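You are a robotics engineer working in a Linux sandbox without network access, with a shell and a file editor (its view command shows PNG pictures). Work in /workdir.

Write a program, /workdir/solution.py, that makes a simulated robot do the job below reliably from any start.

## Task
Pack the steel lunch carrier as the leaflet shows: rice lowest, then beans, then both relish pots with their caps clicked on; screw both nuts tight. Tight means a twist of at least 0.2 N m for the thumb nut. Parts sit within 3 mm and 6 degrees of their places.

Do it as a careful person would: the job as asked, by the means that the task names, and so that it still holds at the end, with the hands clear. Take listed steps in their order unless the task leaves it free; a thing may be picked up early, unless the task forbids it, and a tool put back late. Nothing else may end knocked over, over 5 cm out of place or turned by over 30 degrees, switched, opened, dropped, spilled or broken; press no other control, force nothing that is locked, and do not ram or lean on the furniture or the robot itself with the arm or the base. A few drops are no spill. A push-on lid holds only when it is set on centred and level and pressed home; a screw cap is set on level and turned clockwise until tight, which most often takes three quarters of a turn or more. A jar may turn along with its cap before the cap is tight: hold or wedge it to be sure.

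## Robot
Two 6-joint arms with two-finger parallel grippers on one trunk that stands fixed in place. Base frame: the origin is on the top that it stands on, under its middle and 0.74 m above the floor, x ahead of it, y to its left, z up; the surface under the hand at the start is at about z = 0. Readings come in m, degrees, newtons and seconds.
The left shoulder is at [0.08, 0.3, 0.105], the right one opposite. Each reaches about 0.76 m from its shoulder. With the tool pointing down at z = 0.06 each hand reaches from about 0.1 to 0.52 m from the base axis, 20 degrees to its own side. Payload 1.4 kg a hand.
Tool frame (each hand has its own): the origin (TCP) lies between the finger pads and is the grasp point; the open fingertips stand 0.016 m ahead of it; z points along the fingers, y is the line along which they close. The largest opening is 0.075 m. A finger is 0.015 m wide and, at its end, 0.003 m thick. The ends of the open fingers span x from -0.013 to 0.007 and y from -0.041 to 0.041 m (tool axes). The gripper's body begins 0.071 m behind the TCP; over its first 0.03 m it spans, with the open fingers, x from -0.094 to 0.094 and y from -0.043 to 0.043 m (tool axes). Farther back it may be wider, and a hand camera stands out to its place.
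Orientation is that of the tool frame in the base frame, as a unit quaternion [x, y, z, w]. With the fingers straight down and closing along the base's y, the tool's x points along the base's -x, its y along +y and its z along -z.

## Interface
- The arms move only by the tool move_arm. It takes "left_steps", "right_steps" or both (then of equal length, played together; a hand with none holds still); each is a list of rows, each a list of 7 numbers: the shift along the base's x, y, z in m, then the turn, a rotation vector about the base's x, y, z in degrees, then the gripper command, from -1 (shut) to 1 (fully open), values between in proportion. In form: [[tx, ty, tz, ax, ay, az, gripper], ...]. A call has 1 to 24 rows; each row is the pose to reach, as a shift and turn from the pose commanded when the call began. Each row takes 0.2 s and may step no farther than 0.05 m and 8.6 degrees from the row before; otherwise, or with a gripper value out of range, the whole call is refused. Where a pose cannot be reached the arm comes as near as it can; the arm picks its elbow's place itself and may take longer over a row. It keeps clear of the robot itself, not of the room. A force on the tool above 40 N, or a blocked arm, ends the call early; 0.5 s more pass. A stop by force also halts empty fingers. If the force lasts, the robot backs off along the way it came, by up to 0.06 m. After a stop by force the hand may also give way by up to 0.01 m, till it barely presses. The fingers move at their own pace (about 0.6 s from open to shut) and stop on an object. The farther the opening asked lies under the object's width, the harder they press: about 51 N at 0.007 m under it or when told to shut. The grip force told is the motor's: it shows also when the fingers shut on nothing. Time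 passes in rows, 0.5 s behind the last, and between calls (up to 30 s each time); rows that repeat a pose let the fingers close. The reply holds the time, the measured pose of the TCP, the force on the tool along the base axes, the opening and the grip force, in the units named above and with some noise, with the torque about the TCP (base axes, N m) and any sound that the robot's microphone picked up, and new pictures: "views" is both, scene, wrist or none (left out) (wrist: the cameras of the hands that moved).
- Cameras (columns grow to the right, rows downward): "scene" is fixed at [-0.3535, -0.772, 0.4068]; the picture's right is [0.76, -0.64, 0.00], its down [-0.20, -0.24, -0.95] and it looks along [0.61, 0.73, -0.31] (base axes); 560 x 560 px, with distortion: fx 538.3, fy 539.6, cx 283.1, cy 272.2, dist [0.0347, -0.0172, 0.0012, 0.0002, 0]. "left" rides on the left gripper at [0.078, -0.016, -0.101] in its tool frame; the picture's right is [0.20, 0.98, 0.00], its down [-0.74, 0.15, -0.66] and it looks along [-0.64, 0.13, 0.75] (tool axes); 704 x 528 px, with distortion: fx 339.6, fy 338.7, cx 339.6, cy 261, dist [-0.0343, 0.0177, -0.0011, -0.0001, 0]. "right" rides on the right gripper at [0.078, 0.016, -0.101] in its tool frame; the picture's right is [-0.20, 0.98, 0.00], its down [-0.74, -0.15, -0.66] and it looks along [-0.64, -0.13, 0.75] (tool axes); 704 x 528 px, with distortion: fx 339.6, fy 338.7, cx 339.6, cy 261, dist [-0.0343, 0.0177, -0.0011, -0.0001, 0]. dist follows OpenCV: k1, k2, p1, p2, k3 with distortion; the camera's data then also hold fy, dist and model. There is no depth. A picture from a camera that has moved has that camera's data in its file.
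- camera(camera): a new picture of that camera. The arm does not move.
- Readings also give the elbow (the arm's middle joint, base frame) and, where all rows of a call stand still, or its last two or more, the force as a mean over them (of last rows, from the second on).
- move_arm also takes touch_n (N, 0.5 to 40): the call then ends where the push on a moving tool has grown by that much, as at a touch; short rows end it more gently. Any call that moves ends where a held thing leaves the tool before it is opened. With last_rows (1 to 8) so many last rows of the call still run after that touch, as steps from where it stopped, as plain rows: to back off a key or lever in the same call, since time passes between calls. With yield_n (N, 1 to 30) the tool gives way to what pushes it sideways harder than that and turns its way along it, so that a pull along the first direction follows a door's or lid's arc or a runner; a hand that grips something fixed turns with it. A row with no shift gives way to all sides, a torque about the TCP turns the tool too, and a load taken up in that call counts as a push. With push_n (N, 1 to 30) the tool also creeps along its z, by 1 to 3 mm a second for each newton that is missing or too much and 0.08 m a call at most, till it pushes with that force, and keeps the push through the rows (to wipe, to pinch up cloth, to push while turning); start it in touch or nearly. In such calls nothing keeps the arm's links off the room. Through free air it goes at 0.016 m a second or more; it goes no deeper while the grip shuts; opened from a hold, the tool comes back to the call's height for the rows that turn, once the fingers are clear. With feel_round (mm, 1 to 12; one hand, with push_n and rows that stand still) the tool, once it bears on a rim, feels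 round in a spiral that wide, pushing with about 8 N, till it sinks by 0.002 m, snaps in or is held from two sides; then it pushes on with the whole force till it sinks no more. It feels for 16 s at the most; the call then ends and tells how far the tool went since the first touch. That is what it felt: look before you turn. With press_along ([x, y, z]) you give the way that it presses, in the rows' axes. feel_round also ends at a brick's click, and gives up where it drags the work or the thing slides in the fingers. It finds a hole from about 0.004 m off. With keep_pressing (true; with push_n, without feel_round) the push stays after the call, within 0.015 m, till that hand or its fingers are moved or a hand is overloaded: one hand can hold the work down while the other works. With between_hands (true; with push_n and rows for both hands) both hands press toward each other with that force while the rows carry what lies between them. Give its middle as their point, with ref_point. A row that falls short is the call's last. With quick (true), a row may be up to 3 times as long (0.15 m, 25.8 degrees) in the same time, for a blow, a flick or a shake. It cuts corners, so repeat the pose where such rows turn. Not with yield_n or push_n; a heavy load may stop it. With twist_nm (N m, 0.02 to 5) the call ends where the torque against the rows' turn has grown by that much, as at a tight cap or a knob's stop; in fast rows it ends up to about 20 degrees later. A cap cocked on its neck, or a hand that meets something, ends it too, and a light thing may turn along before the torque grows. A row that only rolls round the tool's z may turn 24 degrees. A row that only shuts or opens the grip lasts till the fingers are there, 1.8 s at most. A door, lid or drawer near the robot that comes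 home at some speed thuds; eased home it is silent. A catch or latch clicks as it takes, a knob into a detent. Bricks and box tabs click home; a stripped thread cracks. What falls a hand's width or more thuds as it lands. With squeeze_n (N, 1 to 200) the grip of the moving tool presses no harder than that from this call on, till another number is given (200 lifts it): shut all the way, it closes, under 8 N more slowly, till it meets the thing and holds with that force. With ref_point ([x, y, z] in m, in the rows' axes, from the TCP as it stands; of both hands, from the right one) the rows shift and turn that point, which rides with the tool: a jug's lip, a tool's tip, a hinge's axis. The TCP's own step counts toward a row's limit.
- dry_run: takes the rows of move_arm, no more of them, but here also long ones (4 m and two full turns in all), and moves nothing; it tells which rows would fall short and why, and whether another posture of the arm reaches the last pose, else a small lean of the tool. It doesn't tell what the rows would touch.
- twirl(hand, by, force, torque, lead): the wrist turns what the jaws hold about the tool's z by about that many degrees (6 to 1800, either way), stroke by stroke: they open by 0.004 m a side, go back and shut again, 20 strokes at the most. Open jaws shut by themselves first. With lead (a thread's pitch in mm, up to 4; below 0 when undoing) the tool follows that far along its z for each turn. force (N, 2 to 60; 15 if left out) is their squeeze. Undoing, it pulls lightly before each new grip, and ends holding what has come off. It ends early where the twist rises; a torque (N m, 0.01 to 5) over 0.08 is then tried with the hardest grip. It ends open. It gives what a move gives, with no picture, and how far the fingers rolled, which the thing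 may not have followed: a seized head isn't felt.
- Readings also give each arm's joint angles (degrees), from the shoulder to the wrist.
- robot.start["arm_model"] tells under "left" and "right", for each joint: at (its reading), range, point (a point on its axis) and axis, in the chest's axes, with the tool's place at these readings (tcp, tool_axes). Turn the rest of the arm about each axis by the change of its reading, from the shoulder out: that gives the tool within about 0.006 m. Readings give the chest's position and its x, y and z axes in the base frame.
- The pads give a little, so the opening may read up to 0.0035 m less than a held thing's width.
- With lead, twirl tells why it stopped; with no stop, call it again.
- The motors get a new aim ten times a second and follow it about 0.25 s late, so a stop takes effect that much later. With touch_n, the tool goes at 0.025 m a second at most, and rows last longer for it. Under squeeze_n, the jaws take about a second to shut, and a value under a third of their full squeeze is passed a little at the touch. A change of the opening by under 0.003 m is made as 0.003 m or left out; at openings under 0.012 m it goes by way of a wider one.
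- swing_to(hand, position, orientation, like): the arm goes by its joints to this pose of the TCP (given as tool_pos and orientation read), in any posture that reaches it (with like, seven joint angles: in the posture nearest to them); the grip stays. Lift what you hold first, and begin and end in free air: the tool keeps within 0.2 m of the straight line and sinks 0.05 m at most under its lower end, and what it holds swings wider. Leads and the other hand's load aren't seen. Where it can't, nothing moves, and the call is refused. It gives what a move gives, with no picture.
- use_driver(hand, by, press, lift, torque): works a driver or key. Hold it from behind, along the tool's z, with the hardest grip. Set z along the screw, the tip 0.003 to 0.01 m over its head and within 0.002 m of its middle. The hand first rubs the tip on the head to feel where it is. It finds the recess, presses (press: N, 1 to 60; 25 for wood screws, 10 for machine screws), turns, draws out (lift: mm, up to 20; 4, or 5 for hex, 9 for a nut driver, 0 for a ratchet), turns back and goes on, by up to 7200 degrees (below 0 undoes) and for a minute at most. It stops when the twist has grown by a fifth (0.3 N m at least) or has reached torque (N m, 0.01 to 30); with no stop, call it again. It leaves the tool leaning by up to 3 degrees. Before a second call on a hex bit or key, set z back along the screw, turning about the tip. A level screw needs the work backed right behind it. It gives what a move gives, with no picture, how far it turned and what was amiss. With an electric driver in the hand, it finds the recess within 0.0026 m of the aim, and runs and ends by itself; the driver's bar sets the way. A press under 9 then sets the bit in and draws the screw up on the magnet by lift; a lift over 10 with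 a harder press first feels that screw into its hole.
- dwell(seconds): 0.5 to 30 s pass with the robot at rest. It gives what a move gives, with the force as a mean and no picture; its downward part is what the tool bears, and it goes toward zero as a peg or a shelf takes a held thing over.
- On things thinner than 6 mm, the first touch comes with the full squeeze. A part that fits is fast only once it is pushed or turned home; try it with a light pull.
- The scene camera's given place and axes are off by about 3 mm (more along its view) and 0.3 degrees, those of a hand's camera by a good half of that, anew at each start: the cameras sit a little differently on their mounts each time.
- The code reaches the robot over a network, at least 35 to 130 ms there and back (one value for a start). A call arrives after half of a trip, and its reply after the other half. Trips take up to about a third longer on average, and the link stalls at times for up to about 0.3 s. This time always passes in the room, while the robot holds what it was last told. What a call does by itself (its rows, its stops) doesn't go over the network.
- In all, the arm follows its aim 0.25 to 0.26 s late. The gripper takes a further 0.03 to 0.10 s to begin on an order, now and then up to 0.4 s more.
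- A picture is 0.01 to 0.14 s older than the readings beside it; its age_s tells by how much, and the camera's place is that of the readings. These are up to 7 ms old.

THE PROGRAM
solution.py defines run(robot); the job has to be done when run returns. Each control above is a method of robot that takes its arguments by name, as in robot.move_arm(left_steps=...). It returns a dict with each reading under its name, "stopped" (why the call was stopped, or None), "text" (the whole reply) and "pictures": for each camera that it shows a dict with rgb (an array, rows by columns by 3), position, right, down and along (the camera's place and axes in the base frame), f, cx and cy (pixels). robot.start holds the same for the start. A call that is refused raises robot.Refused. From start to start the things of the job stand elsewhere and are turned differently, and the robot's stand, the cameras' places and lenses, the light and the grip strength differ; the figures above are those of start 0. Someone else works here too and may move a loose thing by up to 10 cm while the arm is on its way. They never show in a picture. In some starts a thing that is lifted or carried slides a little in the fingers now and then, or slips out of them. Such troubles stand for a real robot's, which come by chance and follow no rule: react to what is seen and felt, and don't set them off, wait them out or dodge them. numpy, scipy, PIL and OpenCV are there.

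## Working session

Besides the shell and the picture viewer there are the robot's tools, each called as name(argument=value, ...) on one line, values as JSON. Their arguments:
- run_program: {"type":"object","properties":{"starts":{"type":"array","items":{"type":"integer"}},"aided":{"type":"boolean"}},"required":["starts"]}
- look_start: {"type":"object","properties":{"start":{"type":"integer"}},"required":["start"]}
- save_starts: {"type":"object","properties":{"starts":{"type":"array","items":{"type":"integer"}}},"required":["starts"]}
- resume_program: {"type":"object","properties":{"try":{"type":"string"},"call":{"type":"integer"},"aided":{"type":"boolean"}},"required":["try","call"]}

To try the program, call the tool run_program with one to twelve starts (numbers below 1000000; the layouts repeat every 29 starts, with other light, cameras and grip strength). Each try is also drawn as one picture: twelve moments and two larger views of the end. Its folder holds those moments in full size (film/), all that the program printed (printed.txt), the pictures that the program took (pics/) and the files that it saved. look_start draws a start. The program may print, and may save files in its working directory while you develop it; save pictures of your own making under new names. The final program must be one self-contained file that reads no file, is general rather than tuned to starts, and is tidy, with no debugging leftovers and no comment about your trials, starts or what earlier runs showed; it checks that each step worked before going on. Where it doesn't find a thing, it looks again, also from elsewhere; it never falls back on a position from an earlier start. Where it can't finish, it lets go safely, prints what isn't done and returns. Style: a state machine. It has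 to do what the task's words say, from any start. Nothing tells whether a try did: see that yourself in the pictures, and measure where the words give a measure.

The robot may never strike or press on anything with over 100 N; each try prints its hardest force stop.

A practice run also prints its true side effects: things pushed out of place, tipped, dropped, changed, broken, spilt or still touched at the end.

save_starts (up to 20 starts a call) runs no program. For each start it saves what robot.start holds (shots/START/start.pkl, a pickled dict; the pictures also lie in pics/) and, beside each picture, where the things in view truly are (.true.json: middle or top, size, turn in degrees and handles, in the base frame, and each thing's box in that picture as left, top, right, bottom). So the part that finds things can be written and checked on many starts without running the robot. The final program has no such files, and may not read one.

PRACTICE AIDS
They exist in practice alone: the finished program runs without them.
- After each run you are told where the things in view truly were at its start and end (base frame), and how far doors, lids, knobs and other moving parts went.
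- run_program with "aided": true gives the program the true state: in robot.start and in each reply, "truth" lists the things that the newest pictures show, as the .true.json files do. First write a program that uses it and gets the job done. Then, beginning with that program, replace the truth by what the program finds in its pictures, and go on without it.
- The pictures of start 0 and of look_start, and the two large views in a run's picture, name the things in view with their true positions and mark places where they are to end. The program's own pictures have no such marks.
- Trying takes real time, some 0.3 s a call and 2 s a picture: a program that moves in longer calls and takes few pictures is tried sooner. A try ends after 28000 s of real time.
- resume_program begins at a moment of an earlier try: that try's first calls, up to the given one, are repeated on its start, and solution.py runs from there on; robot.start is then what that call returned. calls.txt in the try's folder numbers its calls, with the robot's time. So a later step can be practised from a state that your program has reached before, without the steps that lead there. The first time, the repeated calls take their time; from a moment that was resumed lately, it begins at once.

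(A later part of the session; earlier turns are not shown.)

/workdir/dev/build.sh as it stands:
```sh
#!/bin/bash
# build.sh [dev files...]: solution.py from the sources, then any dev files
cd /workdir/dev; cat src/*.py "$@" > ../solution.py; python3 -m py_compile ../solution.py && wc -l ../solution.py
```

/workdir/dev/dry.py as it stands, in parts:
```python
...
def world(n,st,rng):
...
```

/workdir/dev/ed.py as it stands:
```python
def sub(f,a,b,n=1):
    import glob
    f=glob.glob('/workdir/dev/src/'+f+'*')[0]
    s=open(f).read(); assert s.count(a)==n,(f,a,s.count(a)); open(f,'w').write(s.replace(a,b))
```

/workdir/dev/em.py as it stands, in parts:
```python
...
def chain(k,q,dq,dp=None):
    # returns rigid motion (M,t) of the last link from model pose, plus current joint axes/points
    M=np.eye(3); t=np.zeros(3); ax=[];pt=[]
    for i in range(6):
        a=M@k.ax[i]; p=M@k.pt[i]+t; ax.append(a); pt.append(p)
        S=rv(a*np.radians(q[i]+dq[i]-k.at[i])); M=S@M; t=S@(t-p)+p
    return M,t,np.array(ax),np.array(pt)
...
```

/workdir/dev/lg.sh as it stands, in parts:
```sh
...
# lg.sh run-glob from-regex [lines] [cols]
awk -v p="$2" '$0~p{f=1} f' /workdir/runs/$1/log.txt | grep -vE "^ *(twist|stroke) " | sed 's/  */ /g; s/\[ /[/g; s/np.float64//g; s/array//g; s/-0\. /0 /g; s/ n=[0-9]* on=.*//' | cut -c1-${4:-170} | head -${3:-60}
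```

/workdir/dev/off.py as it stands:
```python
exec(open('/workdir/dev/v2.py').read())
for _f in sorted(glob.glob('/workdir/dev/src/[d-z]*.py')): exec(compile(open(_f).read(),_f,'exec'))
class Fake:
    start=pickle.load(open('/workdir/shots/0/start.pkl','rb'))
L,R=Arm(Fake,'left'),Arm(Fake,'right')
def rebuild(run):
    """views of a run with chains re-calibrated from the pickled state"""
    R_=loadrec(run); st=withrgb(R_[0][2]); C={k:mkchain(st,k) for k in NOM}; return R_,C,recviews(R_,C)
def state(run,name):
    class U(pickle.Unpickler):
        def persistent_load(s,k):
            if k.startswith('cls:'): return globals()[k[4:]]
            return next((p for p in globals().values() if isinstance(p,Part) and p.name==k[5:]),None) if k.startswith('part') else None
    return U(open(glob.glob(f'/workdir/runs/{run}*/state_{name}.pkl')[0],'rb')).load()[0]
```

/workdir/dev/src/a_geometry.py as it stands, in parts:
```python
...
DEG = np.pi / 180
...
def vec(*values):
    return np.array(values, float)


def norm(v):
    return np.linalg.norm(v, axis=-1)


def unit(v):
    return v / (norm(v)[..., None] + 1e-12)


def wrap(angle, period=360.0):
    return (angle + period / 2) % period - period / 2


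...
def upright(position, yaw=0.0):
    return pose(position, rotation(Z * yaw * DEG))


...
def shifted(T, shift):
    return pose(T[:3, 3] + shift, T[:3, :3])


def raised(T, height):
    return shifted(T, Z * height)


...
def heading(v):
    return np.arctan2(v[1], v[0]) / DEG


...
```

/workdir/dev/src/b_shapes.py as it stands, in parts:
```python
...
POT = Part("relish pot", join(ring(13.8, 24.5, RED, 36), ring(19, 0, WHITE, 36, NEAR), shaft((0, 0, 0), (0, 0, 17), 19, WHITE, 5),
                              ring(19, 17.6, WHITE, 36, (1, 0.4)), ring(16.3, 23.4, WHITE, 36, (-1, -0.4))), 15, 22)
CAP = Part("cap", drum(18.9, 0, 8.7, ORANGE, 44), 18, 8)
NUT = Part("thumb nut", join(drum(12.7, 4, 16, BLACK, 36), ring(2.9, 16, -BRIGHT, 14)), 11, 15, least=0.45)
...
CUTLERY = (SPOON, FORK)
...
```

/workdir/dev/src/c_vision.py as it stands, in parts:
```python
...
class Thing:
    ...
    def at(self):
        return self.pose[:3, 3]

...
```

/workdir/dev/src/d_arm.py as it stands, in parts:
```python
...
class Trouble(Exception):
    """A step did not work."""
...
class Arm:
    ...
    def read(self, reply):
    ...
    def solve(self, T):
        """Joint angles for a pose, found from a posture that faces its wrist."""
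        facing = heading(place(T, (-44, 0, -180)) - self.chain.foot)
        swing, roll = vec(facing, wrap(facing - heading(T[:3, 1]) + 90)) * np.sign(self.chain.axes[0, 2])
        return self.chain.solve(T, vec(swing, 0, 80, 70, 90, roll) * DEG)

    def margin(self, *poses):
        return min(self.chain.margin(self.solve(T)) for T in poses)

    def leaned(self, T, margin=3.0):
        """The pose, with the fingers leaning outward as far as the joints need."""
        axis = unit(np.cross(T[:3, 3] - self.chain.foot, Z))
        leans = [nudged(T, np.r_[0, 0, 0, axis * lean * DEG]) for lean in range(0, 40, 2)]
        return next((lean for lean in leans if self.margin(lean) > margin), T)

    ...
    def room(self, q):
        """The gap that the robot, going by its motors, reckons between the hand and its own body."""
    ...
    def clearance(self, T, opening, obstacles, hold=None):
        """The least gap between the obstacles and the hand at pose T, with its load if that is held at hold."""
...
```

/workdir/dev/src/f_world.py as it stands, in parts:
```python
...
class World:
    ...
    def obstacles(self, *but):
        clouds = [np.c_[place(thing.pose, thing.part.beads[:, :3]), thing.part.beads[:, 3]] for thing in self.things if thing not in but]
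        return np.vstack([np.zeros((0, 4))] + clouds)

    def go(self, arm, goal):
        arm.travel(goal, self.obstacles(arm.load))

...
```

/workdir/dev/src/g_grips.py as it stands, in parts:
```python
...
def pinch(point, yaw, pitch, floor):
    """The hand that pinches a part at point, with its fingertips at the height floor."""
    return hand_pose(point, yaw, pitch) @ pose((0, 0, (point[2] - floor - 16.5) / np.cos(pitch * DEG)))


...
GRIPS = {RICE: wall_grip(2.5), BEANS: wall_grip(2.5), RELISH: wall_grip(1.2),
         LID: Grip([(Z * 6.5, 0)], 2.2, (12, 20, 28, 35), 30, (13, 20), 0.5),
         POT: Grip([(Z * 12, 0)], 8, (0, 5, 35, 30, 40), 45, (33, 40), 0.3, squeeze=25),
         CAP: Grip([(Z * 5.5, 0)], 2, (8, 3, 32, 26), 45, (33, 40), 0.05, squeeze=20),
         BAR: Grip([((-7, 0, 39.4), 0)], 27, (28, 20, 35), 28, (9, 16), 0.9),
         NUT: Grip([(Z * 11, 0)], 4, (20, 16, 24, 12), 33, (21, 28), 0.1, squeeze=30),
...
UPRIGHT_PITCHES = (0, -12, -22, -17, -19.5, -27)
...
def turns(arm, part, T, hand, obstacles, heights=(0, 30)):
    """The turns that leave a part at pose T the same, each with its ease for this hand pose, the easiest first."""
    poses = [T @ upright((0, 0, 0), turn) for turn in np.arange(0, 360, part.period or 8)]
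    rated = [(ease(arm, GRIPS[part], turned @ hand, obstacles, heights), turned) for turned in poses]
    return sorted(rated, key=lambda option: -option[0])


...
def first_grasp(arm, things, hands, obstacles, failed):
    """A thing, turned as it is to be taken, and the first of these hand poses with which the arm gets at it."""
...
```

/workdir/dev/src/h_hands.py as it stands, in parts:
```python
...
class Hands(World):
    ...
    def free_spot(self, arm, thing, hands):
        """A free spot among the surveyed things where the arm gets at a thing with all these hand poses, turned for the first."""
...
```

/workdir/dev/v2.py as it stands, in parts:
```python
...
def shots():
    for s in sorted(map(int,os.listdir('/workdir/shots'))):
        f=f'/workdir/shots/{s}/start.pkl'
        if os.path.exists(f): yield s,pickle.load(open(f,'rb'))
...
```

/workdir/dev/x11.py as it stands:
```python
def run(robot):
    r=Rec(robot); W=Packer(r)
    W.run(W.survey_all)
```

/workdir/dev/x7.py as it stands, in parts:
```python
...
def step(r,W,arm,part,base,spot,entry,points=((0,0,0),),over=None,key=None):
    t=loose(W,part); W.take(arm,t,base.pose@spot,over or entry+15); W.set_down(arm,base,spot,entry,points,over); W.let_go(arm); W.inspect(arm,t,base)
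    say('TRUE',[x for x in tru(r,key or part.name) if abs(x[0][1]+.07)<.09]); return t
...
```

```bash
cd /workdir/dev; cat > cut3.py <<'EOF'
LIB=1
exec(open('/workdir/dev/dry.py').read())
S=dict(shots())
n=5
W=world(n,S[n],np.random.default_rng(n)); arm=W.right
t=next(t for t in W.things if t.part is POT and t.at[1]<-280)
for c in (-6.24,-9):
  arm.chain.calibration[3]=c*DEG
  for fl in (8,12):
    for p in (-12,-17,-22,-27,-32,-38):
        h=pinch(Z*(fl+4),0,p,fl); o=[]
        for e,T in turns(arm,POT,t.pose,h,W.obstacles(t))[:3]:
            H=T@h; q=arm.solve(H); o.append((round(e,1),round(wrap(heading(H[:3,1])-90)),round(arm.room(q)),round(arm.clearance(H,45,W.obstacles(t))),round(arm.chain.margin(q))))
        print(c,fl,p,str(o).replace('np.float64',''))
EOF
python3 cut3.py
```

```text
-6.24 8 -12 [((-2.3), -20, 3, 7, 17), ((-3.2), -12, -5, 8, 17), ((-4.7), -28, -1, 9, 17)]
-6.24 8 -17 [((-2.3), -20, 5, -1, 16), ((-3.9), -12, -2, -3, 16), ((-4.8), -28, 6, 8, 16)]
-6.24 8 -22 [((-1.1), -12, 3, -1, 14), ((-1.6), -4, -3, 3, 14), ((-1.9), -20, 9, -1, 14)]
-6.24 8 -27 [((-1.7), 4, -3, -1, 12), ((-3.1), -20, 11, -2, 13), ((-3.7), -28, 12, 4, 13)]
-6.24 8 -32 [((-2.5), -28, 13, 0, 11), ((-4.9), -36, 10, -1, 12), ((-5.8), 44, -9, 0, 11)]
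-6.24 8 -38 [((-2.3), 44, -4, -1, 9), ((-7.2), -60, 0, -3, 12), (-inf, -180, -76, 24, 1)]
-6.24 12 -12 [((-2.7), -12, -4, 8, 16), ((-3.6), -20, 3, 8, 16), ((-6.1), -28, 0, 9, 16)]
-6.24 12 -17 [((-0.6), -12, 0, 1, 15), ((-3.4), -20, 6, 1, 15), ((-4.0), -4, -7, 2, 15)]
-6.24 12 -22 [((-1.4), -4, -2, 1, 13), ((-1.8), -12, 3, -1, 13), ((-3.0), -20, 9, -2, 13)]
-6.24 12 -27 [((-1.3), 4, -2, 1, 11), ((-1.8), -20, 12, -1, 12), ((-3.0), -4, 2, -2, 11)]
-6.24 12 -32 [((-3.3), -28, 10, 2, 10), ((-5.2), 44, -9, 2, 10), ((-5.8), -36, 7, 1, 11)]
-6.24 12 -38 [((-2.3), 44, -4, 0, 8), ((-7.5), -52, 4, -1, 10), ((-8.1), -60, 0, -2, 11)]
-9 8 -12 [((-6.0), -12, -6, 8, 14), ((-8.8), -20, 1, 7, 14), ((-11.3), -28, -6, 9, 14)]
-9 8 -17 [((-5.6), -4, -9, -2, 13), ((-5.9), -12, -3, -3, 13), ((-8.9), -20, 4, -1, 13)]
-9 8 -22 [((-3.1), -4, -5, 3, 11), ((-5.2), -12, 1, -1, 11), ((-8.3), -20, 5, -1, 12)]
-9 8 -27 [((-2.6), 4, -4, -1, 9), ((-5.0), 12, -8, -2, 9), ((-5.7), -4, 0, -4, 9)]
-9 8 -32 [((-8.2), -28, 1, 0, 8), ((-10.8), -36, -1, -1, 9), ((-12.6), -44, -3, -1, 9)]
-9 8 -38 [((-5.8), 44, -6, -1, 6), ((-11.2), -60, -5, -3, 9), (-inf, -180, -74, 24, -2)]
-9 12 -12 [((-7.1), -12, -5, 8, 13), ((-10.1), -20, 2, 8, 13), ((-12.9), -28, -5, 9, 13)]
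-9 12 -17 [((-5.3), -4, -9, 2, 12), ((-6.8), -12, -2, 1, 12), ((-10.0), -20, 3, 1, 12)]
-9 12 -22 [((-2.6), -4, -4, 1, 10), ((-5.7), 4, -9, 2, 10), ((-5.9), -12, 1, -1, 10)]
-9 12 -27 [((-2.2), 4, -4, 1, 8), ((-3.0), -4, 1, -2, 8), ((-4.6), 12, -8, -1, 8)]
-9 12 -32 [((-8.6), -28, -2, 2, 7), ((-11.2), -36, -4, 1, 8), ((-13.1), -44, -6, 1, 8)]
-9 12 -38 [((-6.0), 44, -6, 0, 5), ((-11.5), -60, -6, -2, 8), ((-11.6), -52, -6, -1, 7)]
```

```bash
cd /workdir/dev; cat > /tmp/e.py <<'EOF'
from ed import sub
sub('d_','''    @staticmethod
    def strides(''','''    def eased(self, T):
        """The pose, as far outward as the robot's body needs."""
        outward = unit((T[:3, 3] - self.chain.foot) * vec(1, 1, 0))
        poses = [self.leaned(shifted(T, outward * out), 1) for out in range(0, 25, 6)]
        return next((pose_ for pose_ in poses if self.margin(pose_) > 1 and self.room(self.solve(pose_)) > 9), poses[0])

    @staticmethod
    def strides(''')
sub('d_','self.solve(self.leaned(raised(T, 30), 1))','self.solve(self.eased(raised(T, 30)))')
sub('i_','self.go(arm, arm.leaned(raised(thing.pose @ self.hand, 30), 1))','self.go(arm, arm.eased(raised(thing.pose @ self.hand, 30)))')
sub('g_','''    angles = (0, 15, -15, 30, -30, 45, -45, 60, -60) if part in CUTLERY else (0,)
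    poses = [raised(T @ upright((0, 0, 0), angle) @ hand, height) for angle in angles]
''','''    if part not in CUTLERY:
        return arm.eased(raised(T @ hand, height))
    poses = [raised(T @ upright((0, 0, 0), angle) @ hand, height) for angle in (0, 15, -15, 30, -30, 45, -45, 60, -60)]
''')
sub('g_','(0, 12 if thing.part in CUTLERY else 30))','(0, 10 if thing.part in (POT, *CUTLERY) else 30))')
sub('g_','''UPRIGHT_PITCHES = (0, -12, -22, -17, -19.5, -27)
''','''

def spare_hands(part):
    """Hand poses that serve only to move a part that stands close to the arm's foot."""
    hands = GRIPS[part].hands((0, -12, -17, -22, -27))
    return hands + [shifted(hand, 4 * X) for hand in hands if part in (POT, CAP, NUT)]
''')
sub('i_','GRIPS[step.part].hands(UPRIGHT_PITCHES)','spare_hands(step.part)')
sub('g_','if rating > -1 and arm.allows','if rating > -2 and arm.allows')
EOF
PYTHONPATH=. python3 /tmp/e.py; (python3 dry.py 5 2 19 20 21 22 23 > /tmp/d1.txt 2>&1 & python3 dry.py 24 25 26 27 28 13 6 > /tmp/d2.txt 2>&1; wait); cat /tmp/d1.txt /tmp/d2.txt | cut -c1-330; ./build.sh rec.py x11.py
```

```text
5 [227. -81.] -94 64s narrow [] aside 1 arc [95, 85] [(-0.9, 'relish pot'), (-0.2, 'thumb nut'), (3.2, 'spoon')] [] {}
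2 [200. -75.] -98 50s narrow [6] aside 0 arc [125, 120] [(0.0, 'relish pot')] [] {}
19 [220. -74.] -88 56s narrow [6] aside 1 arc [115, 100] [] [] {}
20 [253. -86.] -91 56s narrow [6] aside 1 arc [120, 125] [] [] {}
21 [234. -82.] -95 60s narrow [6] aside 0 arc [125, 125] [(-1.9, 'relish pot'), (-0.9, 'relish pot'), (-0.9, 'relish pot')] [] {'left relish pot: the right arm cannot reach there': 1, 'left relish pot: the right arm has no free way there': 1}
22 [250. -76.] -86 54s narrow [6] aside 1 arc [125, 120] [] [] {}
23 [195. -83.] -94 50s narrow [6] aside 0 arc [125, 120] [(0.1, 'relish pot'), (2.6, 'relish pot')] [] {}
24 [229. -73.] -92 158s narrow [] aside 11 arc [] [(0.0, 'relish pot')] [] {'left relish pot: the right arm has no free way there': 12, 'Not done: left relish pot, right relish pot, cap of the left relish po': 1}
25 [229. -80.] -97 53s narrow [] aside 1 arc [85, 75] [(0.8, 'relish pot'), (3.9, 'spoon')] [] {}
26 [205. -83.] -84 47s narrow [6] aside 0 arc [125, 120] [(2.1, 'relish pot')] [] {}
27 [221. -73.] -90 53s narrow [] aside 1 arc [120, 120] [] [] {}
28 [188. -84.] -89 53s narrow [] aside 1 arc [100, 80] [(0.7, 'relish pot'), (2.2, 'thumb nut')] [] {}
13 [167. -87.] -89 52s narrow [] aside 1 arc [100, 75] [(2.0, 'relish pot'), (3.4, 'thumb nut')] [] {}
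6 [191. -82.] -88 48s narrow [2] aside 0 arc [120, 120] [(3.1, 'relish pot')] [] {}
1946 ../solution.py
```

```bash
cd /workdir/dev; cat > /tmp/e.py <<'EOF'
from ed import sub
sub('g_','def first_grasp(arm, things, hands, obstacles, failed):','def first_grasp(arm, things, hands, obstacles, failed, least):')
sub('g_','if rating > -2 and arm.allows','if rating > least and arm.margin(T @ hand) > 0.7 and arm.allows')
sub('i_','''        grasp, self.aside = first_grasp(arm, things, hands, self.obstacles, self.failed), None
        if grasp is None and hands:
            things.sort(key=lambda thing: norm(thing.at - arm.chain.foot))
            grasps = (first_grasp(arm, [thing], spare_hands(step.part), self.obstacles, self.failed) for thing in things)
            grasp = next(filter(None, grasps), None)
            self.aside = grasp and self.free_spot(arm, grasp[0], (grasp[1], hands[0]))
        if grasp is None:
            self.failed.clear()
            raise Trouble(f"the {step.name} cannot be gripped")
        step.thing, self.hand = grasp
        return self.pick
''','''        nearest_first = sorted(things, key=lambda thing: norm(thing.at - arm.chain.foot))
        ways = [(things, hands)] + [([thing], spare_hands(step.part)) for thing in nearest_first if hands and step.part not in CUTLERY]
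        for least, (choice, poses) in itertools.product((2.5, -2), ways):
            grasp = first_grasp(arm, choice, poses, self.obstacles, self.failed, least)
            if grasp:
                self.aside = None if poses is hands else self.free_spot(arm, grasp[0], (grasp[1], hands[0]))
                step.thing, self.hand = grasp
                return self.pick
        self.failed.clear()
        raise Trouble(f"the {step.name} cannot be gripped")
''')
EOF
PYTHONPATH=. python3 /tmp/e.py; (V=1 python3 dry.py 24 | grep -A28 "===== left relish" | cut -c1-200 > /tmp/d1.txt 2>&1 & python3 dry.py 21 5 > /tmp/d2.txt 2>&1; wait); cat /tmp/d1.txt /tmp/d2.txt | cut -c1-330
```

```text
===== left relish pot
> start_over 57
> choose 58
  suited [(5.5, 40), (np.float64(5.3), 35), (np.float64(3.6), 30), (np.float64(0.4), 0), (np.float64(-2.5), 5)]
  grasp relish pot 8.909191795781554 [ 157.39 -289.      8.  ] pitch 12.000000000000028 yaw -36.0
  spot 36 5 8.633861760411877 [ 240. -350.    8.]
> pick 58
  narrow [ 6.  5. 30.  0.]
  shut 36.5 0.0 [-0.  0. -0.  0.  0.  0.]
> put_aside 61
  narrow [ 6.  5. 30.  0.]
> choose 66
  suited [(5.5, 40), (np.float64(5.3), 35), (np.float64(3.6), 30), (np.float64(0.4), 0), (np.float64(-2.5), 5)]
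  grasp relish pot 8.63360454024079 [ 240. -350.    8.] pitch 40.0 yaw 42.00000017855615
> pick 66
  shut 36.5 0.0 [-0.  0. -0.  0.  0.  0.]
> carry 69
  carry 7.927426469077254
> line_up 70
  set [ 0.  0. -0.]
> lower 71
  down 0 [-0. -0. -2.] 
> release 72
> inspect 75
> next_step 75
===== right relish pot
> start_over 75
> choose 75
  suited [(np.float64(4.3), 0), (np.float64(3.2), 5), (np.float64(-4.6), 30), (np.float64(-5.0), 35), (np.float64(-5.1), 40)]
21 [234. -82.] -95 55s narrow [6] aside 1 arc [125, 125] [] [] {}
5 [227. -81.] -94 62s narrow [] aside 3 arc [95, 85] [(3.2, 'spoon')] [] {}
```

```bash
cd /workdir/dev; ./build.sh rec.py x11.py; cat > sum.sh <<'EOF'
#!/bin/bash
# sum.sh run-prefix : a line for each try
cd /workdir/runs
for d in $1*; do echo "$d $(grep -c TROUBLE $d/log.txt) troubles; rebase $(grep -c rebase $d/log.txt); $(grep END $d/log.txt | cut -c1-60) $(grep TROUBLE $d/log.txt | sed 's/TROUBLE //' | cut -c1-70 | head -14 | tr '\n' ';')"; done
EOF
chmod +x sum.sh; mkdir -p /tmp/dry; cp -r /workdir/dev /tmp/dry/; cd /tmp/dry/dev; sed -i 's#/workdir/dev#/tmp/dry/dev#g' dry.py off.py v2.py; (SEED=1 nice -n 19 python3 dry.py $(seq 0 28) > /tmp/d1.txt 2>&1 &)
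```

```text
1945 ../solution.py
```

run_program(starts=[5,4,13,10,24,28,2,21], aided=true)

```text
start 5: the program ran to its end; ended at 1519 s after 779 calls; force stops 0; side effects: none; picture: runs/037_start5/film.png
truly, at the start (base frame, m): lunch carrier frame middle [0.252, -0.082, 0.084], turned -94.0 degrees; rice tin middle [0.205, 0.314, 0.031], turned 0.0 degrees; dished tin lid middle [0.363, 0.444, 0.015], turned 180.0 degrees; bean tin middle [0.205, 0.184, 0.031], turned 0.0 degrees; dished tin lid middle [0.363, 0.314, 0.015], turned 180.0 degrees; relish tin middle [0.205, 0.444, 0.031], turned 0.0 degrees; dished tin lid middle [0.363, 0.184, 0.015], turned 180.0 degrees; relish pot middle [0.16, -0.289, 0.02], turned 180.0 degrees; carrying bar middle [0.29, -0.266, 0.032], turned -90.0 degrees; red lunch spoon middle [0.32, -0.356, 0.078], turned -90.0 degrees; blue lunch fork middle [0.32, -0.406, 0.077], turned -90.0 degrees; thumb nut middle [0.16, -0.396, 0.016], turned 180.0 degrees; relish pot cap middle [0.228, -0.289, 0.013], turned 180.0 degrees; thumb nut middle [0.228, -0.396, 0.016], turned 180.0 degrees; large green board middle [0.275, 0.314, 0.004], turned -90.0 degrees; small green board middle [0.245, -0.311, 0.019], turned -90.0 degrees
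truly, at the end (base frame, m): lunch carrier frame middle [0.25, -0.081, 0.084], turned -95.0 degrees; rice tin middle [0.235, -0.08, 0.029], turned -95.0 degrees; dished tin lid middle [0.236, -0.08, 0.143], turned 85.0 degrees; bean tin middle [0.236, -0.08, 0.077], turned -96.0 degrees; dished tin lid middle [0.235, -0.081, 0.047], turned 157.0 degrees; relish tin middle [0.236, -0.08, 0.125], turned -95.0 degrees; dished tin lid middle [0.236, -0.08, 0.095], turned 164.0 degrees; carrying bar middle [0.236, -0.081, 0.173], turned -95.0 degrees; red lunch spoon middle [0.31, -0.056, 0.076], turned 86.0 degrees; blue lunch fork middle [0.305, -0.116, 0.075], turned 85.0 degrees; thumb nut middle [0.23, -0.144, 0.163], turned 161.0 degrees; thumb nut middle [0.241, -0.016, 0.164], turned -13.0 degrees; large green board middle [0.275, 0.314, 0.004], turned -90.0 degrees; small green board middle [0.245, -0.311, 0.019], turned -90.0 degrees; green checked napkin middle [0.552, 0.398, 0.02], its own corners [[0.562, 0.414, 0.001], [0.458, 0.465, 0.001], [0.479, 0.312, 0.001], [0.632, 0.33, 0.011]], 27% lying open; lunch carrier leaflet middle [0.525, -0.11, 0.133], turned -92.0 degrees
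spoon: the spoon does not go in
spoon: the spoon does not go in
spoon: the spoon does not go in
The lunch carrier is packed.

start 4: the program ran to its end; ended at 1513 s after 769 calls; force stops 0; side effects: none; picture: runs/037_start4/film.png
truly, at the start (base frame, m): lunch carrier frame middle [0.197, -0.078, 0.084], turned -88.0 degrees; rice tin middle [0.205, 0.314, 0.031], turned 0.0 degrees; dished tin lid middle [0.363, 0.444, 0.015], turned 180.0 degrees; bean tin middle [0.205, 0.184, 0.031], turned 0.0 degrees; dished tin lid middle [0.363, 0.314, 0.015], turned 180.0 degrees; relish tin middle [0.205, 0.444, 0.031], turned 0.0 degrees; dished tin lid middle [0.363, 0.184, 0.015], turned 180.0 degrees; relish pot middle [0.16, -0.289, 0.02], turned 180.0 degrees; carrying bar middle [0.29, -0.266, 0.032], turned -90.0 degrees; red lunch spoon middle [0.32, -0.356, 0.078], turned -90.0 degrees; blue lunch fork middle [0.32, -0.406, 0.077], turned -90.0 degrees; thumb nut middle [0.16, -0.396, 0.016], turned 180.0 degrees; relish pot cap middle [0.228, -0.289, 0.013], turned 180.0 degrees; thumb nut middle [0.228, -0.396, 0.016], turned 180.0 degrees; large green board middle [0.275, 0.314, 0.004], turned -90.0 degrees; small green board middle [0.245, -0.311, 0.019], turned -90.0 degrees
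truly, at the end (base frame, m): lunch carrier frame middle [0.196, -0.078, 0.084], turned -89.0 degrees; rice tin middle [0.182, -0.079, 0.029], turned -89.0 degrees; dished tin lid middle [0.181, -0.078, 0.143], turned 84.0 degrees; bean tin middle [0.181, -0.079, 0.077], turned -89.0 degrees; dished tin lid middle [0.182, -0.079, 0.047], turned 154.0 degrees; relish tin middle [0.182, -0.079, 0.124], turned -89.0 degrees; dished tin lid middle [0.182, -0.079, 0.095], turned 163.0 degrees; carrying bar middle [0.183, -0.078, 0.173], turned -89.0 degrees; red lunch spoon middle [0.253, -0.046, 0.076], turned 92.0 degrees; blue lunch fork middle [0.255, -0.107, 0.075], turned 91.0 degrees; thumb nut middle [0.183, -0.142, 0.163], turned 154.0 degrees; thumb nut middle [0.18, -0.014, 0.164], turned -3.0 degrees; large green board middle [0.275, 0.314, 0.004], turned -90.0 degrees; small green board middle [0.245, -0.311, 0.019], turned -90.0 degrees; green checked napkin middle [0.552, 0.398, 0.02], its own corners [[0.562, 0.414, 0.001], [0.458, 0.465, 0.001], [0.479, 0.312, 0.001], [0.632, 0.33, 0.011]], 27% lying open; lunch carrier leaflet middle [0.512, -0.105, 0.133], turned -91.0 degrees
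rice tin: the rice tin is not where it was
spoon: the spoon does not go in
spoon: the spoon does not go in
The lunch carrier is packed.

start 13: the program ran to its end; ended at 1606 s after 856 calls; force stops 0; side effects: none; picture: runs/037_start13/film.png
truly, at the start (base frame, m): lunch carrier frame middle [0.193, -0.087, 0.084], turned -89.0 degrees; rice tin middle [0.205, 0.314, 0.031], turned 0.0 degrees; dished tin lid middle [0.363, 0.444, 0.015], turned 180.0 degrees; bean tin middle [0.205, 0.184, 0.031], turned 0.0 degrees; dished tin lid middle [0.363, 0.314, 0.015], turned 180.0 degrees; relish tin middle [0.205, 0.444, 0.031], turned 0.0 degrees; dished tin lid middle [0.363, 0.184, 0.015], turned 180.0 degrees; relish pot middle [0.169, -0.309, 0.02], turned 178.0 degrees; carrying bar middle [0.3, -0.289, 0.032], turned -92.0 degrees; red lunch spoon middle [0.327, -0.38, 0.078], turned -92.0 degrees; blue lunch fork middle [0.326, -0.43, 0.077], turned -92.0 degrees; relish pot cap middle [0.239, -0.242, 0.013], turned 178.0 degrees; thumb nut middle [0.166, -0.416, 0.016], turned 178.0 degrees; relish pot cap middle [0.237, -0.31, 0.013], turned 178.0 degrees; thumb nut middle [0.234, -0.417, 0.016], turned 178.0 degrees; large green board middle [0.275, 0.314, 0.004], turned -90.0 degrees
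truly, at the end (base frame, m): lunch carrier frame middle [0.194, -0.082, 0.084], turned -101.0 degrees; rice tin middle [0.18, -0.08, 0.029], turned -101.0 degrees; dished tin lid middle [0.18, -0.078, 0.143], turned 72.0 degrees; bean tin middle [0.18, -0.08, 0.077], turned -101.0 degrees; dished tin lid middle [0.18, -0.08, 0.095], turned 135.0 degrees; relish tin middle [0.18, -0.078, 0.125], turned -101.0 degrees; dished tin lid middle [0.179, -0.08, 0.047], turned 167.0 degrees; carrying bar middle [0.18, -0.08, 0.173], turned -101.0 degrees; red lunch spoon middle [0.255, -0.063, 0.076], turned 80.0 degrees; blue lunch fork middle [0.244, -0.122, 0.075], turned 80.0 degrees; thumb nut middle [0.167, -0.142, 0.164], turned -180.0 degrees; thumb nut middle [0.191, -0.016, 0.164], turned 6.0 degrees; large green board middle [0.275, 0.314, 0.004], turned -90.0 degrees; small green board middle [0.254, -0.333, 0.019], turned -91.0 degrees; green checked napkin middle [0.552, 0.398, 0.02], its own corners [[0.562, 0.414, 0.001], [0.458, 0.465, 0.001], [0.479, 0.312, 0.001], [0.632, 0.33, 0.011]], 27% lying open; lunch carrier leaflet middle [0.535, -0.076, 0.133], turned -90.0 degrees
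bean tin: the bean tin is not where it was
left thumb nut: the left thumb nut does not go home
tightening of the right thumb nut: the carrier is not where it was
fork: the fork does not go in
fork: the fork does not go in
fork: the fork does not go in
fork: the fork does not go in
fork: the fork does not go in
fork: the fork does not go in
fork: the fork does not go in
fork: the fork does not go in
The lunch carrier is packed.

start 10: the program ran to its end; ended at 1633 s after 804 calls; force stops 0; side effects: none; picture: runs/037_start10/film.png
truly, at the start (base frame, m): lunch carrier frame middle [0.282, -0.073, 0.084], turned -77.0 degrees; rice tin middle [0.255, 0.314, 0.031], turned 0.0 degrees; dished tin lid middle [0.413, 0.444, 0.015], turned 180.0 degrees; bean tin middle [0.255, 0.184, 0.031], turned 0.0 degrees; dished tin lid middle [0.413, 0.314, 0.015], turned 180.0 degrees; relish tin middle [0.255, 0.444, 0.031], turned 0.0 degrees; dished tin lid middle [0.413, 0.184, 0.015], turned 180.0 degrees; relish pot middle [0.214, -0.233, 0.02], turned -180.0 degrees; relish pot middle [0.215, -0.301, 0.02], turned -180.0 degrees; carrying bar middle [0.344, -0.277, 0.032], turned -90.0 degrees; red lunch spoon middle [0.375, -0.367, 0.078], turned -90.0 degrees; blue lunch fork middle [0.375, -0.417, 0.077], turned -90.0 degrees; relish pot cap middle [0.282, -0.232, 0.013], turned -180.0 degrees; relish pot cap middle [0.283, -0.3, 0.013], turned -180.0 degrees; large green board middle [0.325, 0.314, 0.004], turned -90.0 degrees; small green board middle [0.3, -0.322, 0.019], turned -90.0 degrees
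truly, at the end (base frame, m): lunch carrier frame middle [0.282, -0.074, 0.084], turned -77.0 degrees; rice tin middle [0.267, -0.077, 0.029], turned -77.0 degrees; dished tin lid middle [0.267, -0.077, 0.047], turned 151.0 degrees; bean tin middle [0.267, -0.077, 0.077], turned -78.0 degrees; dished tin lid middle [0.267, -0.077, 0.095], turned 150.0 degrees; relish tin middle [0.268, -0.077, 0.124], turned -77.0 degrees; dished tin lid middle [0.268, -0.077, 0.143], turned 125.0 degrees; carrying bar middle [0.268, -0.076, 0.173], turned 103.0 degrees; red lunch spoon middle [0.331, -0.031, 0.076], turned 103.0 degrees; blue lunch fork middle [0.344, -0.09, 0.075], turned 103.0 degrees; thumb nut middle [0.253, -0.015, 0.164], turned -29.0 degrees; thumb nut middle [0.282, -0.139, 0.163], turned 90.0 degrees; large green board middle [0.325, 0.314, 0.004], turned -90.0 degrees; small green board middle [0.3, -0.322, 0.019], turned -90.0 degrees; green checked napkin middle [0.602, 0.398, 0.02], its own corners [[0.612, 0.414, 0.001], [0.508, 0.465, 0.001], [0.529, 0.312, 0.001], [0.682, 0.33, 0.011]], 27% lying open; lunch carrier leaflet middle [0.561, -0.109, 0.133], turned -82.0 degrees
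survey: not all parts were found on the right
fork: the fork does not go in
fork: the fork does not go in
fork: the fork does not go in
The lunch carrier is packed.

start 24: the program ran to its end; ended at 387 s after 237 calls; force stops 0; side effects: none; picture: runs/037_start24/film.png
truly, at the start (base frame, m): lunch carrier frame middle [0.246, -0.073, 0.084], turned -92.0 degrees; rice tin middle [0.205, 0.314, 0.031], turned 0.0 degrees; dished tin lid middle [0.363, 0.444, 0.015], turned 180.0 degrees; bean tin middle [0.205, 0.184, 0.031], turned 0.0 degrees; dished tin lid middle [0.363, 0.314, 0.015], turned 180.0 degrees; relish tin middle [0.205, 0.444, 0.031], turned 0.0 degrees; dished tin lid middle [0.363, 0.184, 0.015], turned 180.0 degrees; relish pot middle [0.16, -0.289, 0.02], turned 180.0 degrees; carrying bar middle [0.29, -0.266, 0.032], turned -90.0 degrees; red lunch spoon middle [0.32, -0.356, 0.078], turned -90.0 degrees; blue lunch fork middle [0.32, -0.406, 0.077], turned -90.0 degrees; relish pot cap middle [0.228, -0.221, 0.013], turned 180.0 degrees; thumb nut middle [0.16, -0.396, 0.016], turned 180.0 degrees; relish pot cap middle [0.228, -0.289, 0.013], turned 180.0 degrees; thumb nut middle [0.228, -0.396, 0.016], turned 180.0 degrees; large green board middle [0.275, 0.314, 0.004], turned -90.0 degrees
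truly, at the end (base frame, m): lunch carrier frame middle [0.246, -0.073, 0.084], turned -92.0 degrees; rice tin middle [0.231, -0.072, 0.029], turned -92.0 degrees; dished tin lid middle [0.363, 0.444, 0.015], turned 180.0 degrees; bean tin middle [0.232, -0.073, 0.077], turned -92.0 degrees; dished tin lid middle [0.231, -0.072, 0.096], turned 123.0 degrees; relish tin middle [0.232, -0.071, 0.125], turned -92.0 degrees; dished tin lid middle [0.232, -0.072, 0.048], turned 175.0 degrees; relish pot middle [0.232, -0.048, 0.117], turned -99.0 degrees; relish pot middle [0.16, -0.289, 0.02], turned 180.0 degrees; carrying bar middle [0.29, -0.266, 0.032], turned -90.0 degrees; red lunch spoon middle [0.32, -0.356, 0.078], turned -90.0 degrees; blue lunch fork middle [0.32, -0.406, 0.077], turned -90.0 degrees; relish pot cap middle [0.228, -0.221, 0.013], turned 180.0 degrees; thumb nut middle [0.16, -0.396, 0.016], turned 180.0 degrees; relish pot cap middle [0.228, -0.289, 0.013], turned 180.0 degrees; thumb nut middle [0.228, -0.396, 0.016], turned 180.0 degrees
right relish pot: the right relish pot cannot be gripped
right relish pot: the right relish pot cannot be gripped
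right relish pot: the right relish pot cannot be gripped
right relish pot: the right relish pot cannot be gripped
right relish pot: the right relish pot cannot be gripped
right relish pot: the right relish pot cannot be gripped
right relish pot: the right relish pot cannot be gripped
right relish pot: the right relish pot cannot be gripped
right relish pot: the right relish pot cannot be gripped
right relish pot: the right relish pot cannot be gripped
right relish pot: the right relish pot cannot be gripped
Not done: right relish pot, cap of the left relish pot, cap of the right relish pot, lid of the relish tin, carrying bar, left thumb nut, right thumb nut, tightening of the right thumb nut, tightening of the left thumb nut, second tightening of the right thumb nut, second tightening of the left thumb nut, spoon, fork

start 28: the program ran to its end; ended at 1529 s after 737 calls; force stops 0; side effects: none; picture: runs/037_start28/film.png
truly, at the start (base frame, m): lunch carrier frame middle [0.214, -0.084, 0.084], turned -89.0 degrees; rice tin middle [0.205, 0.314, 0.031], turned 0.0 degrees; dished tin lid middle [0.363, 0.444, 0.015], turned 180.0 degrees; bean tin middle [0.205, 0.184, 0.031], turned 0.0 degrees; dished tin lid middle [0.363, 0.314, 0.015], turned 180.0 degrees; relish tin middle [0.205, 0.444, 0.031], turned 0.0 degrees; dished tin lid middle [0.363, 0.184, 0.015], turned 180.0 degrees; relish pot middle [0.172, -0.24, 0.02], turned 177.0 degrees; relish pot middle [0.168, -0.308, 0.02], turned 177.0 degrees; carrying bar middle [0.299, -0.293, 0.032], turned -93.0 degrees; red lunch spoon middle [0.324, -0.385, 0.078], turned -93.0 degrees; blue lunch fork middle [0.321, -0.435, 0.077], turned -93.0 degrees; relish pot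 cap middle [0.24, -0.244, 0.013], turned 177.0 degrees; thumb nut middle [0.161, -0.415, 0.016], turned 177.0 degrees; relish pot cap middle [0.236, -0.312, 0.013], turned 177.0 degrees; thumb nut middle [0.229, -0.419, 0.016], turned 177.0 degrees
truly, at the end (base frame, m): lunch carrier frame middle [0.211, -0.084, 0.084], turned -92.0 degrees; rice tin middle [0.197, -0.084, 0.029], turned -92.0 degrees; dished tin lid middle [0.199, -0.084, 0.143], turned 90.0 degrees; bean tin middle [0.197, -0.083, 0.077], turned -92.0 degrees; dished tin lid middle [0.197, -0.084, 0.095], turned 137.0 degrees; relish tin middle [0.197, -0.084, 0.125], turned -92.0 degrees; dished tin lid middle [0.198, -0.084, 0.047], turned 177.0 degrees; carrying bar middle [0.198, -0.083, 0.173], turned -92.0 degrees; red lunch spoon middle [0.27, -0.056, 0.076], turned 89.0 degrees; thumb nut middle [0.195, -0.148, 0.164], turned -150.0 degrees; thumb nut middle [0.199, -0.02, 0.164], turned 7.0 degrees; large green board middle [0.275, 0.314, 0.004], turned -90.0 degrees; small green board middle [0.251, -0.335, 0.019], turned -93.0 degrees; green checked napkin middle [0.552, 0.398, 0.02], its own corners [[0.562, 0.414, 0.001], [0.458, 0.465, 0.001], [0.479, 0.312, 0.001], [0.632, 0.33, 0.011]], 27% lying open; lunch carrier leaflet middle [0.543, -0.086, 0.133], turned -90.0 degrees
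carrying bar: the carrying bar does not go home
The lunch carrier is packed.

start 2: the program ran to its end; ended at 1548 s after 822 calls; force stops 0; side effects: none; picture: runs/037_start2/film.png
truly, at the start (base frame, m): lunch carrier frame middle [0.215, -0.077, 0.084], turned -98.0 degrees; rice tin middle [0.205, 0.314, 0.031], turned 0.0 degrees; dished tin lid middle [0.363, 0.444, 0.015], turned 180.0 degrees; bean tin middle [0.205, 0.184, 0.031], turned 0.0 degrees; dished tin lid middle [0.363, 0.314, 0.015], turned 180.0 degrees; relish tin middle [0.205, 0.444, 0.031], turned 0.0 degrees; dished tin lid middle [0.363, 0.184, 0.015], turned 180.0 degrees; relish pot middle [0.16, -0.221, 0.02], turned 180.0 degrees; relish pot middle [0.16, -0.289, 0.02], turned 180.0 degrees; carrying bar middle [0.29, -0.266, 0.032], turned -90.0 degrees; red lunch spoon middle [0.32, -0.356, 0.078], turned -90.0 degrees; blue lunch fork middle [0.32, -0.406, 0.077], turned -90.0 degrees; relish pot cap middle [0.228, -0.221, 0.013], turned 180.0 degrees; thumb nut middle [0.16, -0.396, 0.016], turned 180.0 degrees; relish pot cap middle [0.228, -0.289, 0.013], turned 180.0 degrees; thumb nut middle [0.228, -0.396, 0.016], turned 180.0 degrees
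truly, at the end (base frame, m): lunch carrier frame middle [0.215, -0.078, 0.084], turned -99.0 degrees; rice tin middle [0.201, -0.075, 0.029], turned -99.0 degrees; dished tin lid middle [0.202, -0.075, 0.095], turned 120.0 degrees; bean tin middle [0.201, -0.075, 0.077], turned -99.0 degrees; dished tin lid middle [0.201, -0.074, 0.047], turned 153.0 degrees; relish tin middle [0.202, -0.076, 0.124], turned -99.0 degrees; dished tin lid middle [0.202, -0.076, 0.143], turned 126.0 degrees; carrying bar middle [0.201, -0.075, 0.173], turned -98.0 degrees; red lunch spoon middle [0.277, -0.056, 0.076], turned 82.0 degrees; blue lunch fork middle [0.268, -0.116, 0.075], turned 82.0 degrees; thumb nut middle [0.191, -0.139, 0.163], turned -166.0 degrees; thumb nut middle [0.21, -0.012, 0.164], turned -24.0 degrees; large green board middle [0.275, 0.314, 0.004], turned -90.0 degrees; small green board middle [0.245, -0.311, 0.019], turned -90.0 degrees; green checked napkin middle [0.552, 0.398, 0.02], its own corners [[0.562, 0.414, 0.001], [0.458, 0.465, 0.001], [0.479, 0.312, 0.001], [0.632, 0.33, 0.011]], 27% lying open; lunch carrier leaflet middle [0.535, -0.076, 0.133], turned -90.0 degrees
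rice tin: the fingers do not get round the rice tin
relish tin: the relish tin is not where it was
lid of the relish tin: the lid is not in the fingers
fork: the fork does not go in
fork: the fork does not go in
fork: the fork does not go in
The lunch carrier is packed.

start 21: the program ran to its end; ended at 405 s after 221 calls; force stops 0; side effects: none; picture: runs/037_start21/film.png
truly, at the start (base frame, m): lunch carrier frame middle [0.258, -0.083, 0.084], turned -95.0 degrees; rice tin middle [0.205, 0.314, 0.031], turned 0.0 degrees; dished tin lid middle [0.363, 0.444, 0.015], turned 180.0 degrees; bean tin middle [0.205, 0.184, 0.031], turned 0.0 degrees; dished tin lid middle [0.363, 0.314, 0.015], turned 180.0 degrees; relish tin middle [0.205, 0.444, 0.031], turned 0.0 degrees; dished tin lid middle [0.363, 0.184, 0.015], turned 180.0 degrees; relish pot middle [0.168, -0.224, 0.02], turned 179.0 degrees; relish pot middle [0.167, -0.292, 0.02], turned 179.0 degrees; carrying bar middle [0.297, -0.271, 0.032], turned -91.0 degrees; red lunch spoon middle [0.326, -0.362, 0.078], turned -91.0 degrees; blue lunch fork middle [0.325, -0.412, 0.077], turned -91.0 degrees; relish pot cap middle [0.236, -0.225, 0.013], turned 179.0 degrees; thumb nut middle [0.165, -0.399, 0.016], turned 179.0 degrees; relish pot cap middle [0.235, -0.293, 0.013], turned 179.0 degrees; thumb nut middle [0.233, -0.4, 0.016], turned 179.0 degrees
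truly, at the end (base frame, m): lunch carrier frame middle [0.258, -0.083, 0.084], turned -95.0 degrees; rice tin middle [0.243, -0.082, 0.029], turned -95.0 degrees; dished tin lid middle [0.363, 0.444, 0.015], turned 180.0 degrees; bean tin middle [0.243, -0.082, 0.077], turned -95.0 degrees; dished tin lid middle [0.244, -0.082, 0.048], turned 157.0 degrees; relish tin middle [0.244, -0.081, 0.125], turned -95.0 degrees; dished tin lid middle [0.243, -0.082, 0.096], turned 164.0 degrees; relish pot middle [0.246, -0.058, 0.117], turned -108.0 degrees; relish pot middle [0.167, -0.292, 0.02], turned 179.0 degrees; carrying bar middle [0.297, -0.271, 0.032], turned -91.0 degrees; red lunch spoon middle [0.326, -0.362, 0.078], turned -91.0 degrees; blue lunch fork middle [0.325, -0.412, 0.077], turned -91.0 degrees; relish pot cap middle [0.236, -0.225, 0.013], turned 179.0 degrees; thumb nut middle [0.165, -0.399, 0.016], turned 179.0 degrees; relish pot cap middle [0.235, -0.293, 0.013], turned 179.0 degrees; thumb nut middle [0.233, -0.4, 0.016], turned 179.0 degrees
right relish pot: the right relish pot cannot be gripped
right relish pot: the right relish pot cannot be gripped
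right relish pot: the right relish pot cannot be gripped
right relish pot: the right relish pot cannot be gripped
right relish pot: the right relish pot cannot be gripped
right relish pot: the right relish pot cannot be gripped
right relish pot: the right relish pot cannot be gripped
right relish pot: the right relish pot cannot be gripped
right relish pot: the right relish pot cannot be gripped
right relish pot: the right relish pot cannot be gripped
right relish pot: the right relish pot cannot be gripped
Not done: right relish pot, cap of the left relish pot, cap of the right relish pot, lid of the relish tin, carrying bar, left thumb nut, right thumb nut, tightening of the right thumb nut, tightening of the left thumb nut, second tightening of the right thumb nut, second tightening of the left thumb nut, spoon, fork
```

```bash
cd /workdir; ls; ls dev dev/src; wc -l dev/src/*; cat /tmp/d1.txt | tail -60
```

```text
__pycache__
dev
pics
runs
shots
solution.py
start0
dev:
ba1.py
ba2.py
bar2.py
build.sh
calls.py
cut.py
cut2.py
cut3.py
dq.py
dry.py
ed.py
em.py
hull.py
jumps.py
kin.py
last.sh
lg.sh
lib0.py
mont.py
off.py
poses_006_start1.pkl
poses_006_start9.pkl
rec.py
reg.py
roomfit.py
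roomfit2.py
sfm.py
shapefit.py
src
sum.sh
t_survey.py
v0.py
v1.py
v2.py
x1.py
x10.py
x11.py
x12.py
x2.py
x3.py
x4.py
x5.py
x6.py
x7.py
x8.py
x9.py

dev/src:
a_geometry.py
b_shapes.py
c_vision.py
d_arm.py
e_survey.py
f_world.py
g_grips.py
h_hands.py
i_packer.py
  196 dev/src/a_geometry.py
  206 dev/src/b_shapes.py
  255 dev/src/c_vision.py
  284 dev/src/d_arm.py
   72 dev/src/e_survey.py
  106 dev/src/f_world.py
  114 dev/src/g_grips.py
  184 dev/src/h_hands.py
  448 dev/src/i_packer.py
 1865 total
0 [188. -81.] -82 188s narrow [] aside 1 arc [125, 125] [] [] {}
1 [206. -73.] -89 91s narrow [6] aside 1 arc [115, 95] [] [] {}
2 [201. -75.] -98 96s narrow [2] aside 0 arc [] [(3.5, 'relish pot')] [] {'left relish pot: the right arm has no free way there': 12, 'Not done: left relish pot, right relish pot, cap of the left relish po': 1}
3 [180. -67.] -105 92s narrow [2, 6] aside 0 arc [120, 125] [] [] {}
4 [172. -78.] -88 83s narrow [6] aside 1 arc [125, 90] [] [] {}
5 [230. -81.] -94 83s narrow [6, 6] aside 1 arc [120, 105] [] [] {}
6 [183. -82.] -88 65s narrow [] aside 1 arc [125, 120] [(3.4, 'rice tin')] [] {}
7 [239. -82.] -95 56s narrow [] aside 0 arc [125, 125] [] [] {}
8 [201. -79.] -91 55s narrow [] aside 1 arc [115, 85] [] [] {}
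9 [240. -83.] -91 52s narrow [6] aside 1 arc [125, 120] [] [] {}
10 [255. -76.] -77 49s narrow [] aside 0 arc [105, 115] [] [2.5, 1.9] {}
11 [198. -76.] -95 61s narrow [] aside 1 arc [125, 120] [] [] {}
12 [201. -79.] -89 61s narrow [6] aside 2 arc [95, 90] [(3.6, 'spoon')] [] {}
13 [181. -87.] -89 52s narrow [] aside 1 arc [120, 110] [] [] {}
14 [245. -79.] -80 55s narrow [6] aside 1 arc [125, 120] [] [] {}
15 [200. -77.] -93 59s narrow [] aside 2 arc [90, 80] [(2.8, 'relish pot'), (2.5, 'spoon')] [3.0] {}
17 [182. -82.] -95 58s narrow [6, 6] aside 1 arc [120, 115] [(3.5, 'rice tin')] [] {}
18 [240. -73.] -85 67s narrow [6] aside 2 arc [125, 120] [] [] {}
19 [211. -74.] -88 55s narrow [6, 6] aside 1 arc [125, 125] [] [] {}
20 [243. -86.] -91 64s narrow [6] aside 1 arc [120, 125] [(4.0, 'rice tin')] [] {}
21 [236. -82.] -95 62s narrow [6] aside 1 arc [125, 125] [] [] {}
22 [242. -76.] -86 57s narrow [6, 6] aside 1 arc [125, 120] [] [] {}
23 [195. -83.] -94 55s narrow [] aside 2 arc [105, 85] [] [2.7] {}
24 [222. -73.] -92 51s narrow [6] aside 1 arc [120, 120] [] [] {}
```

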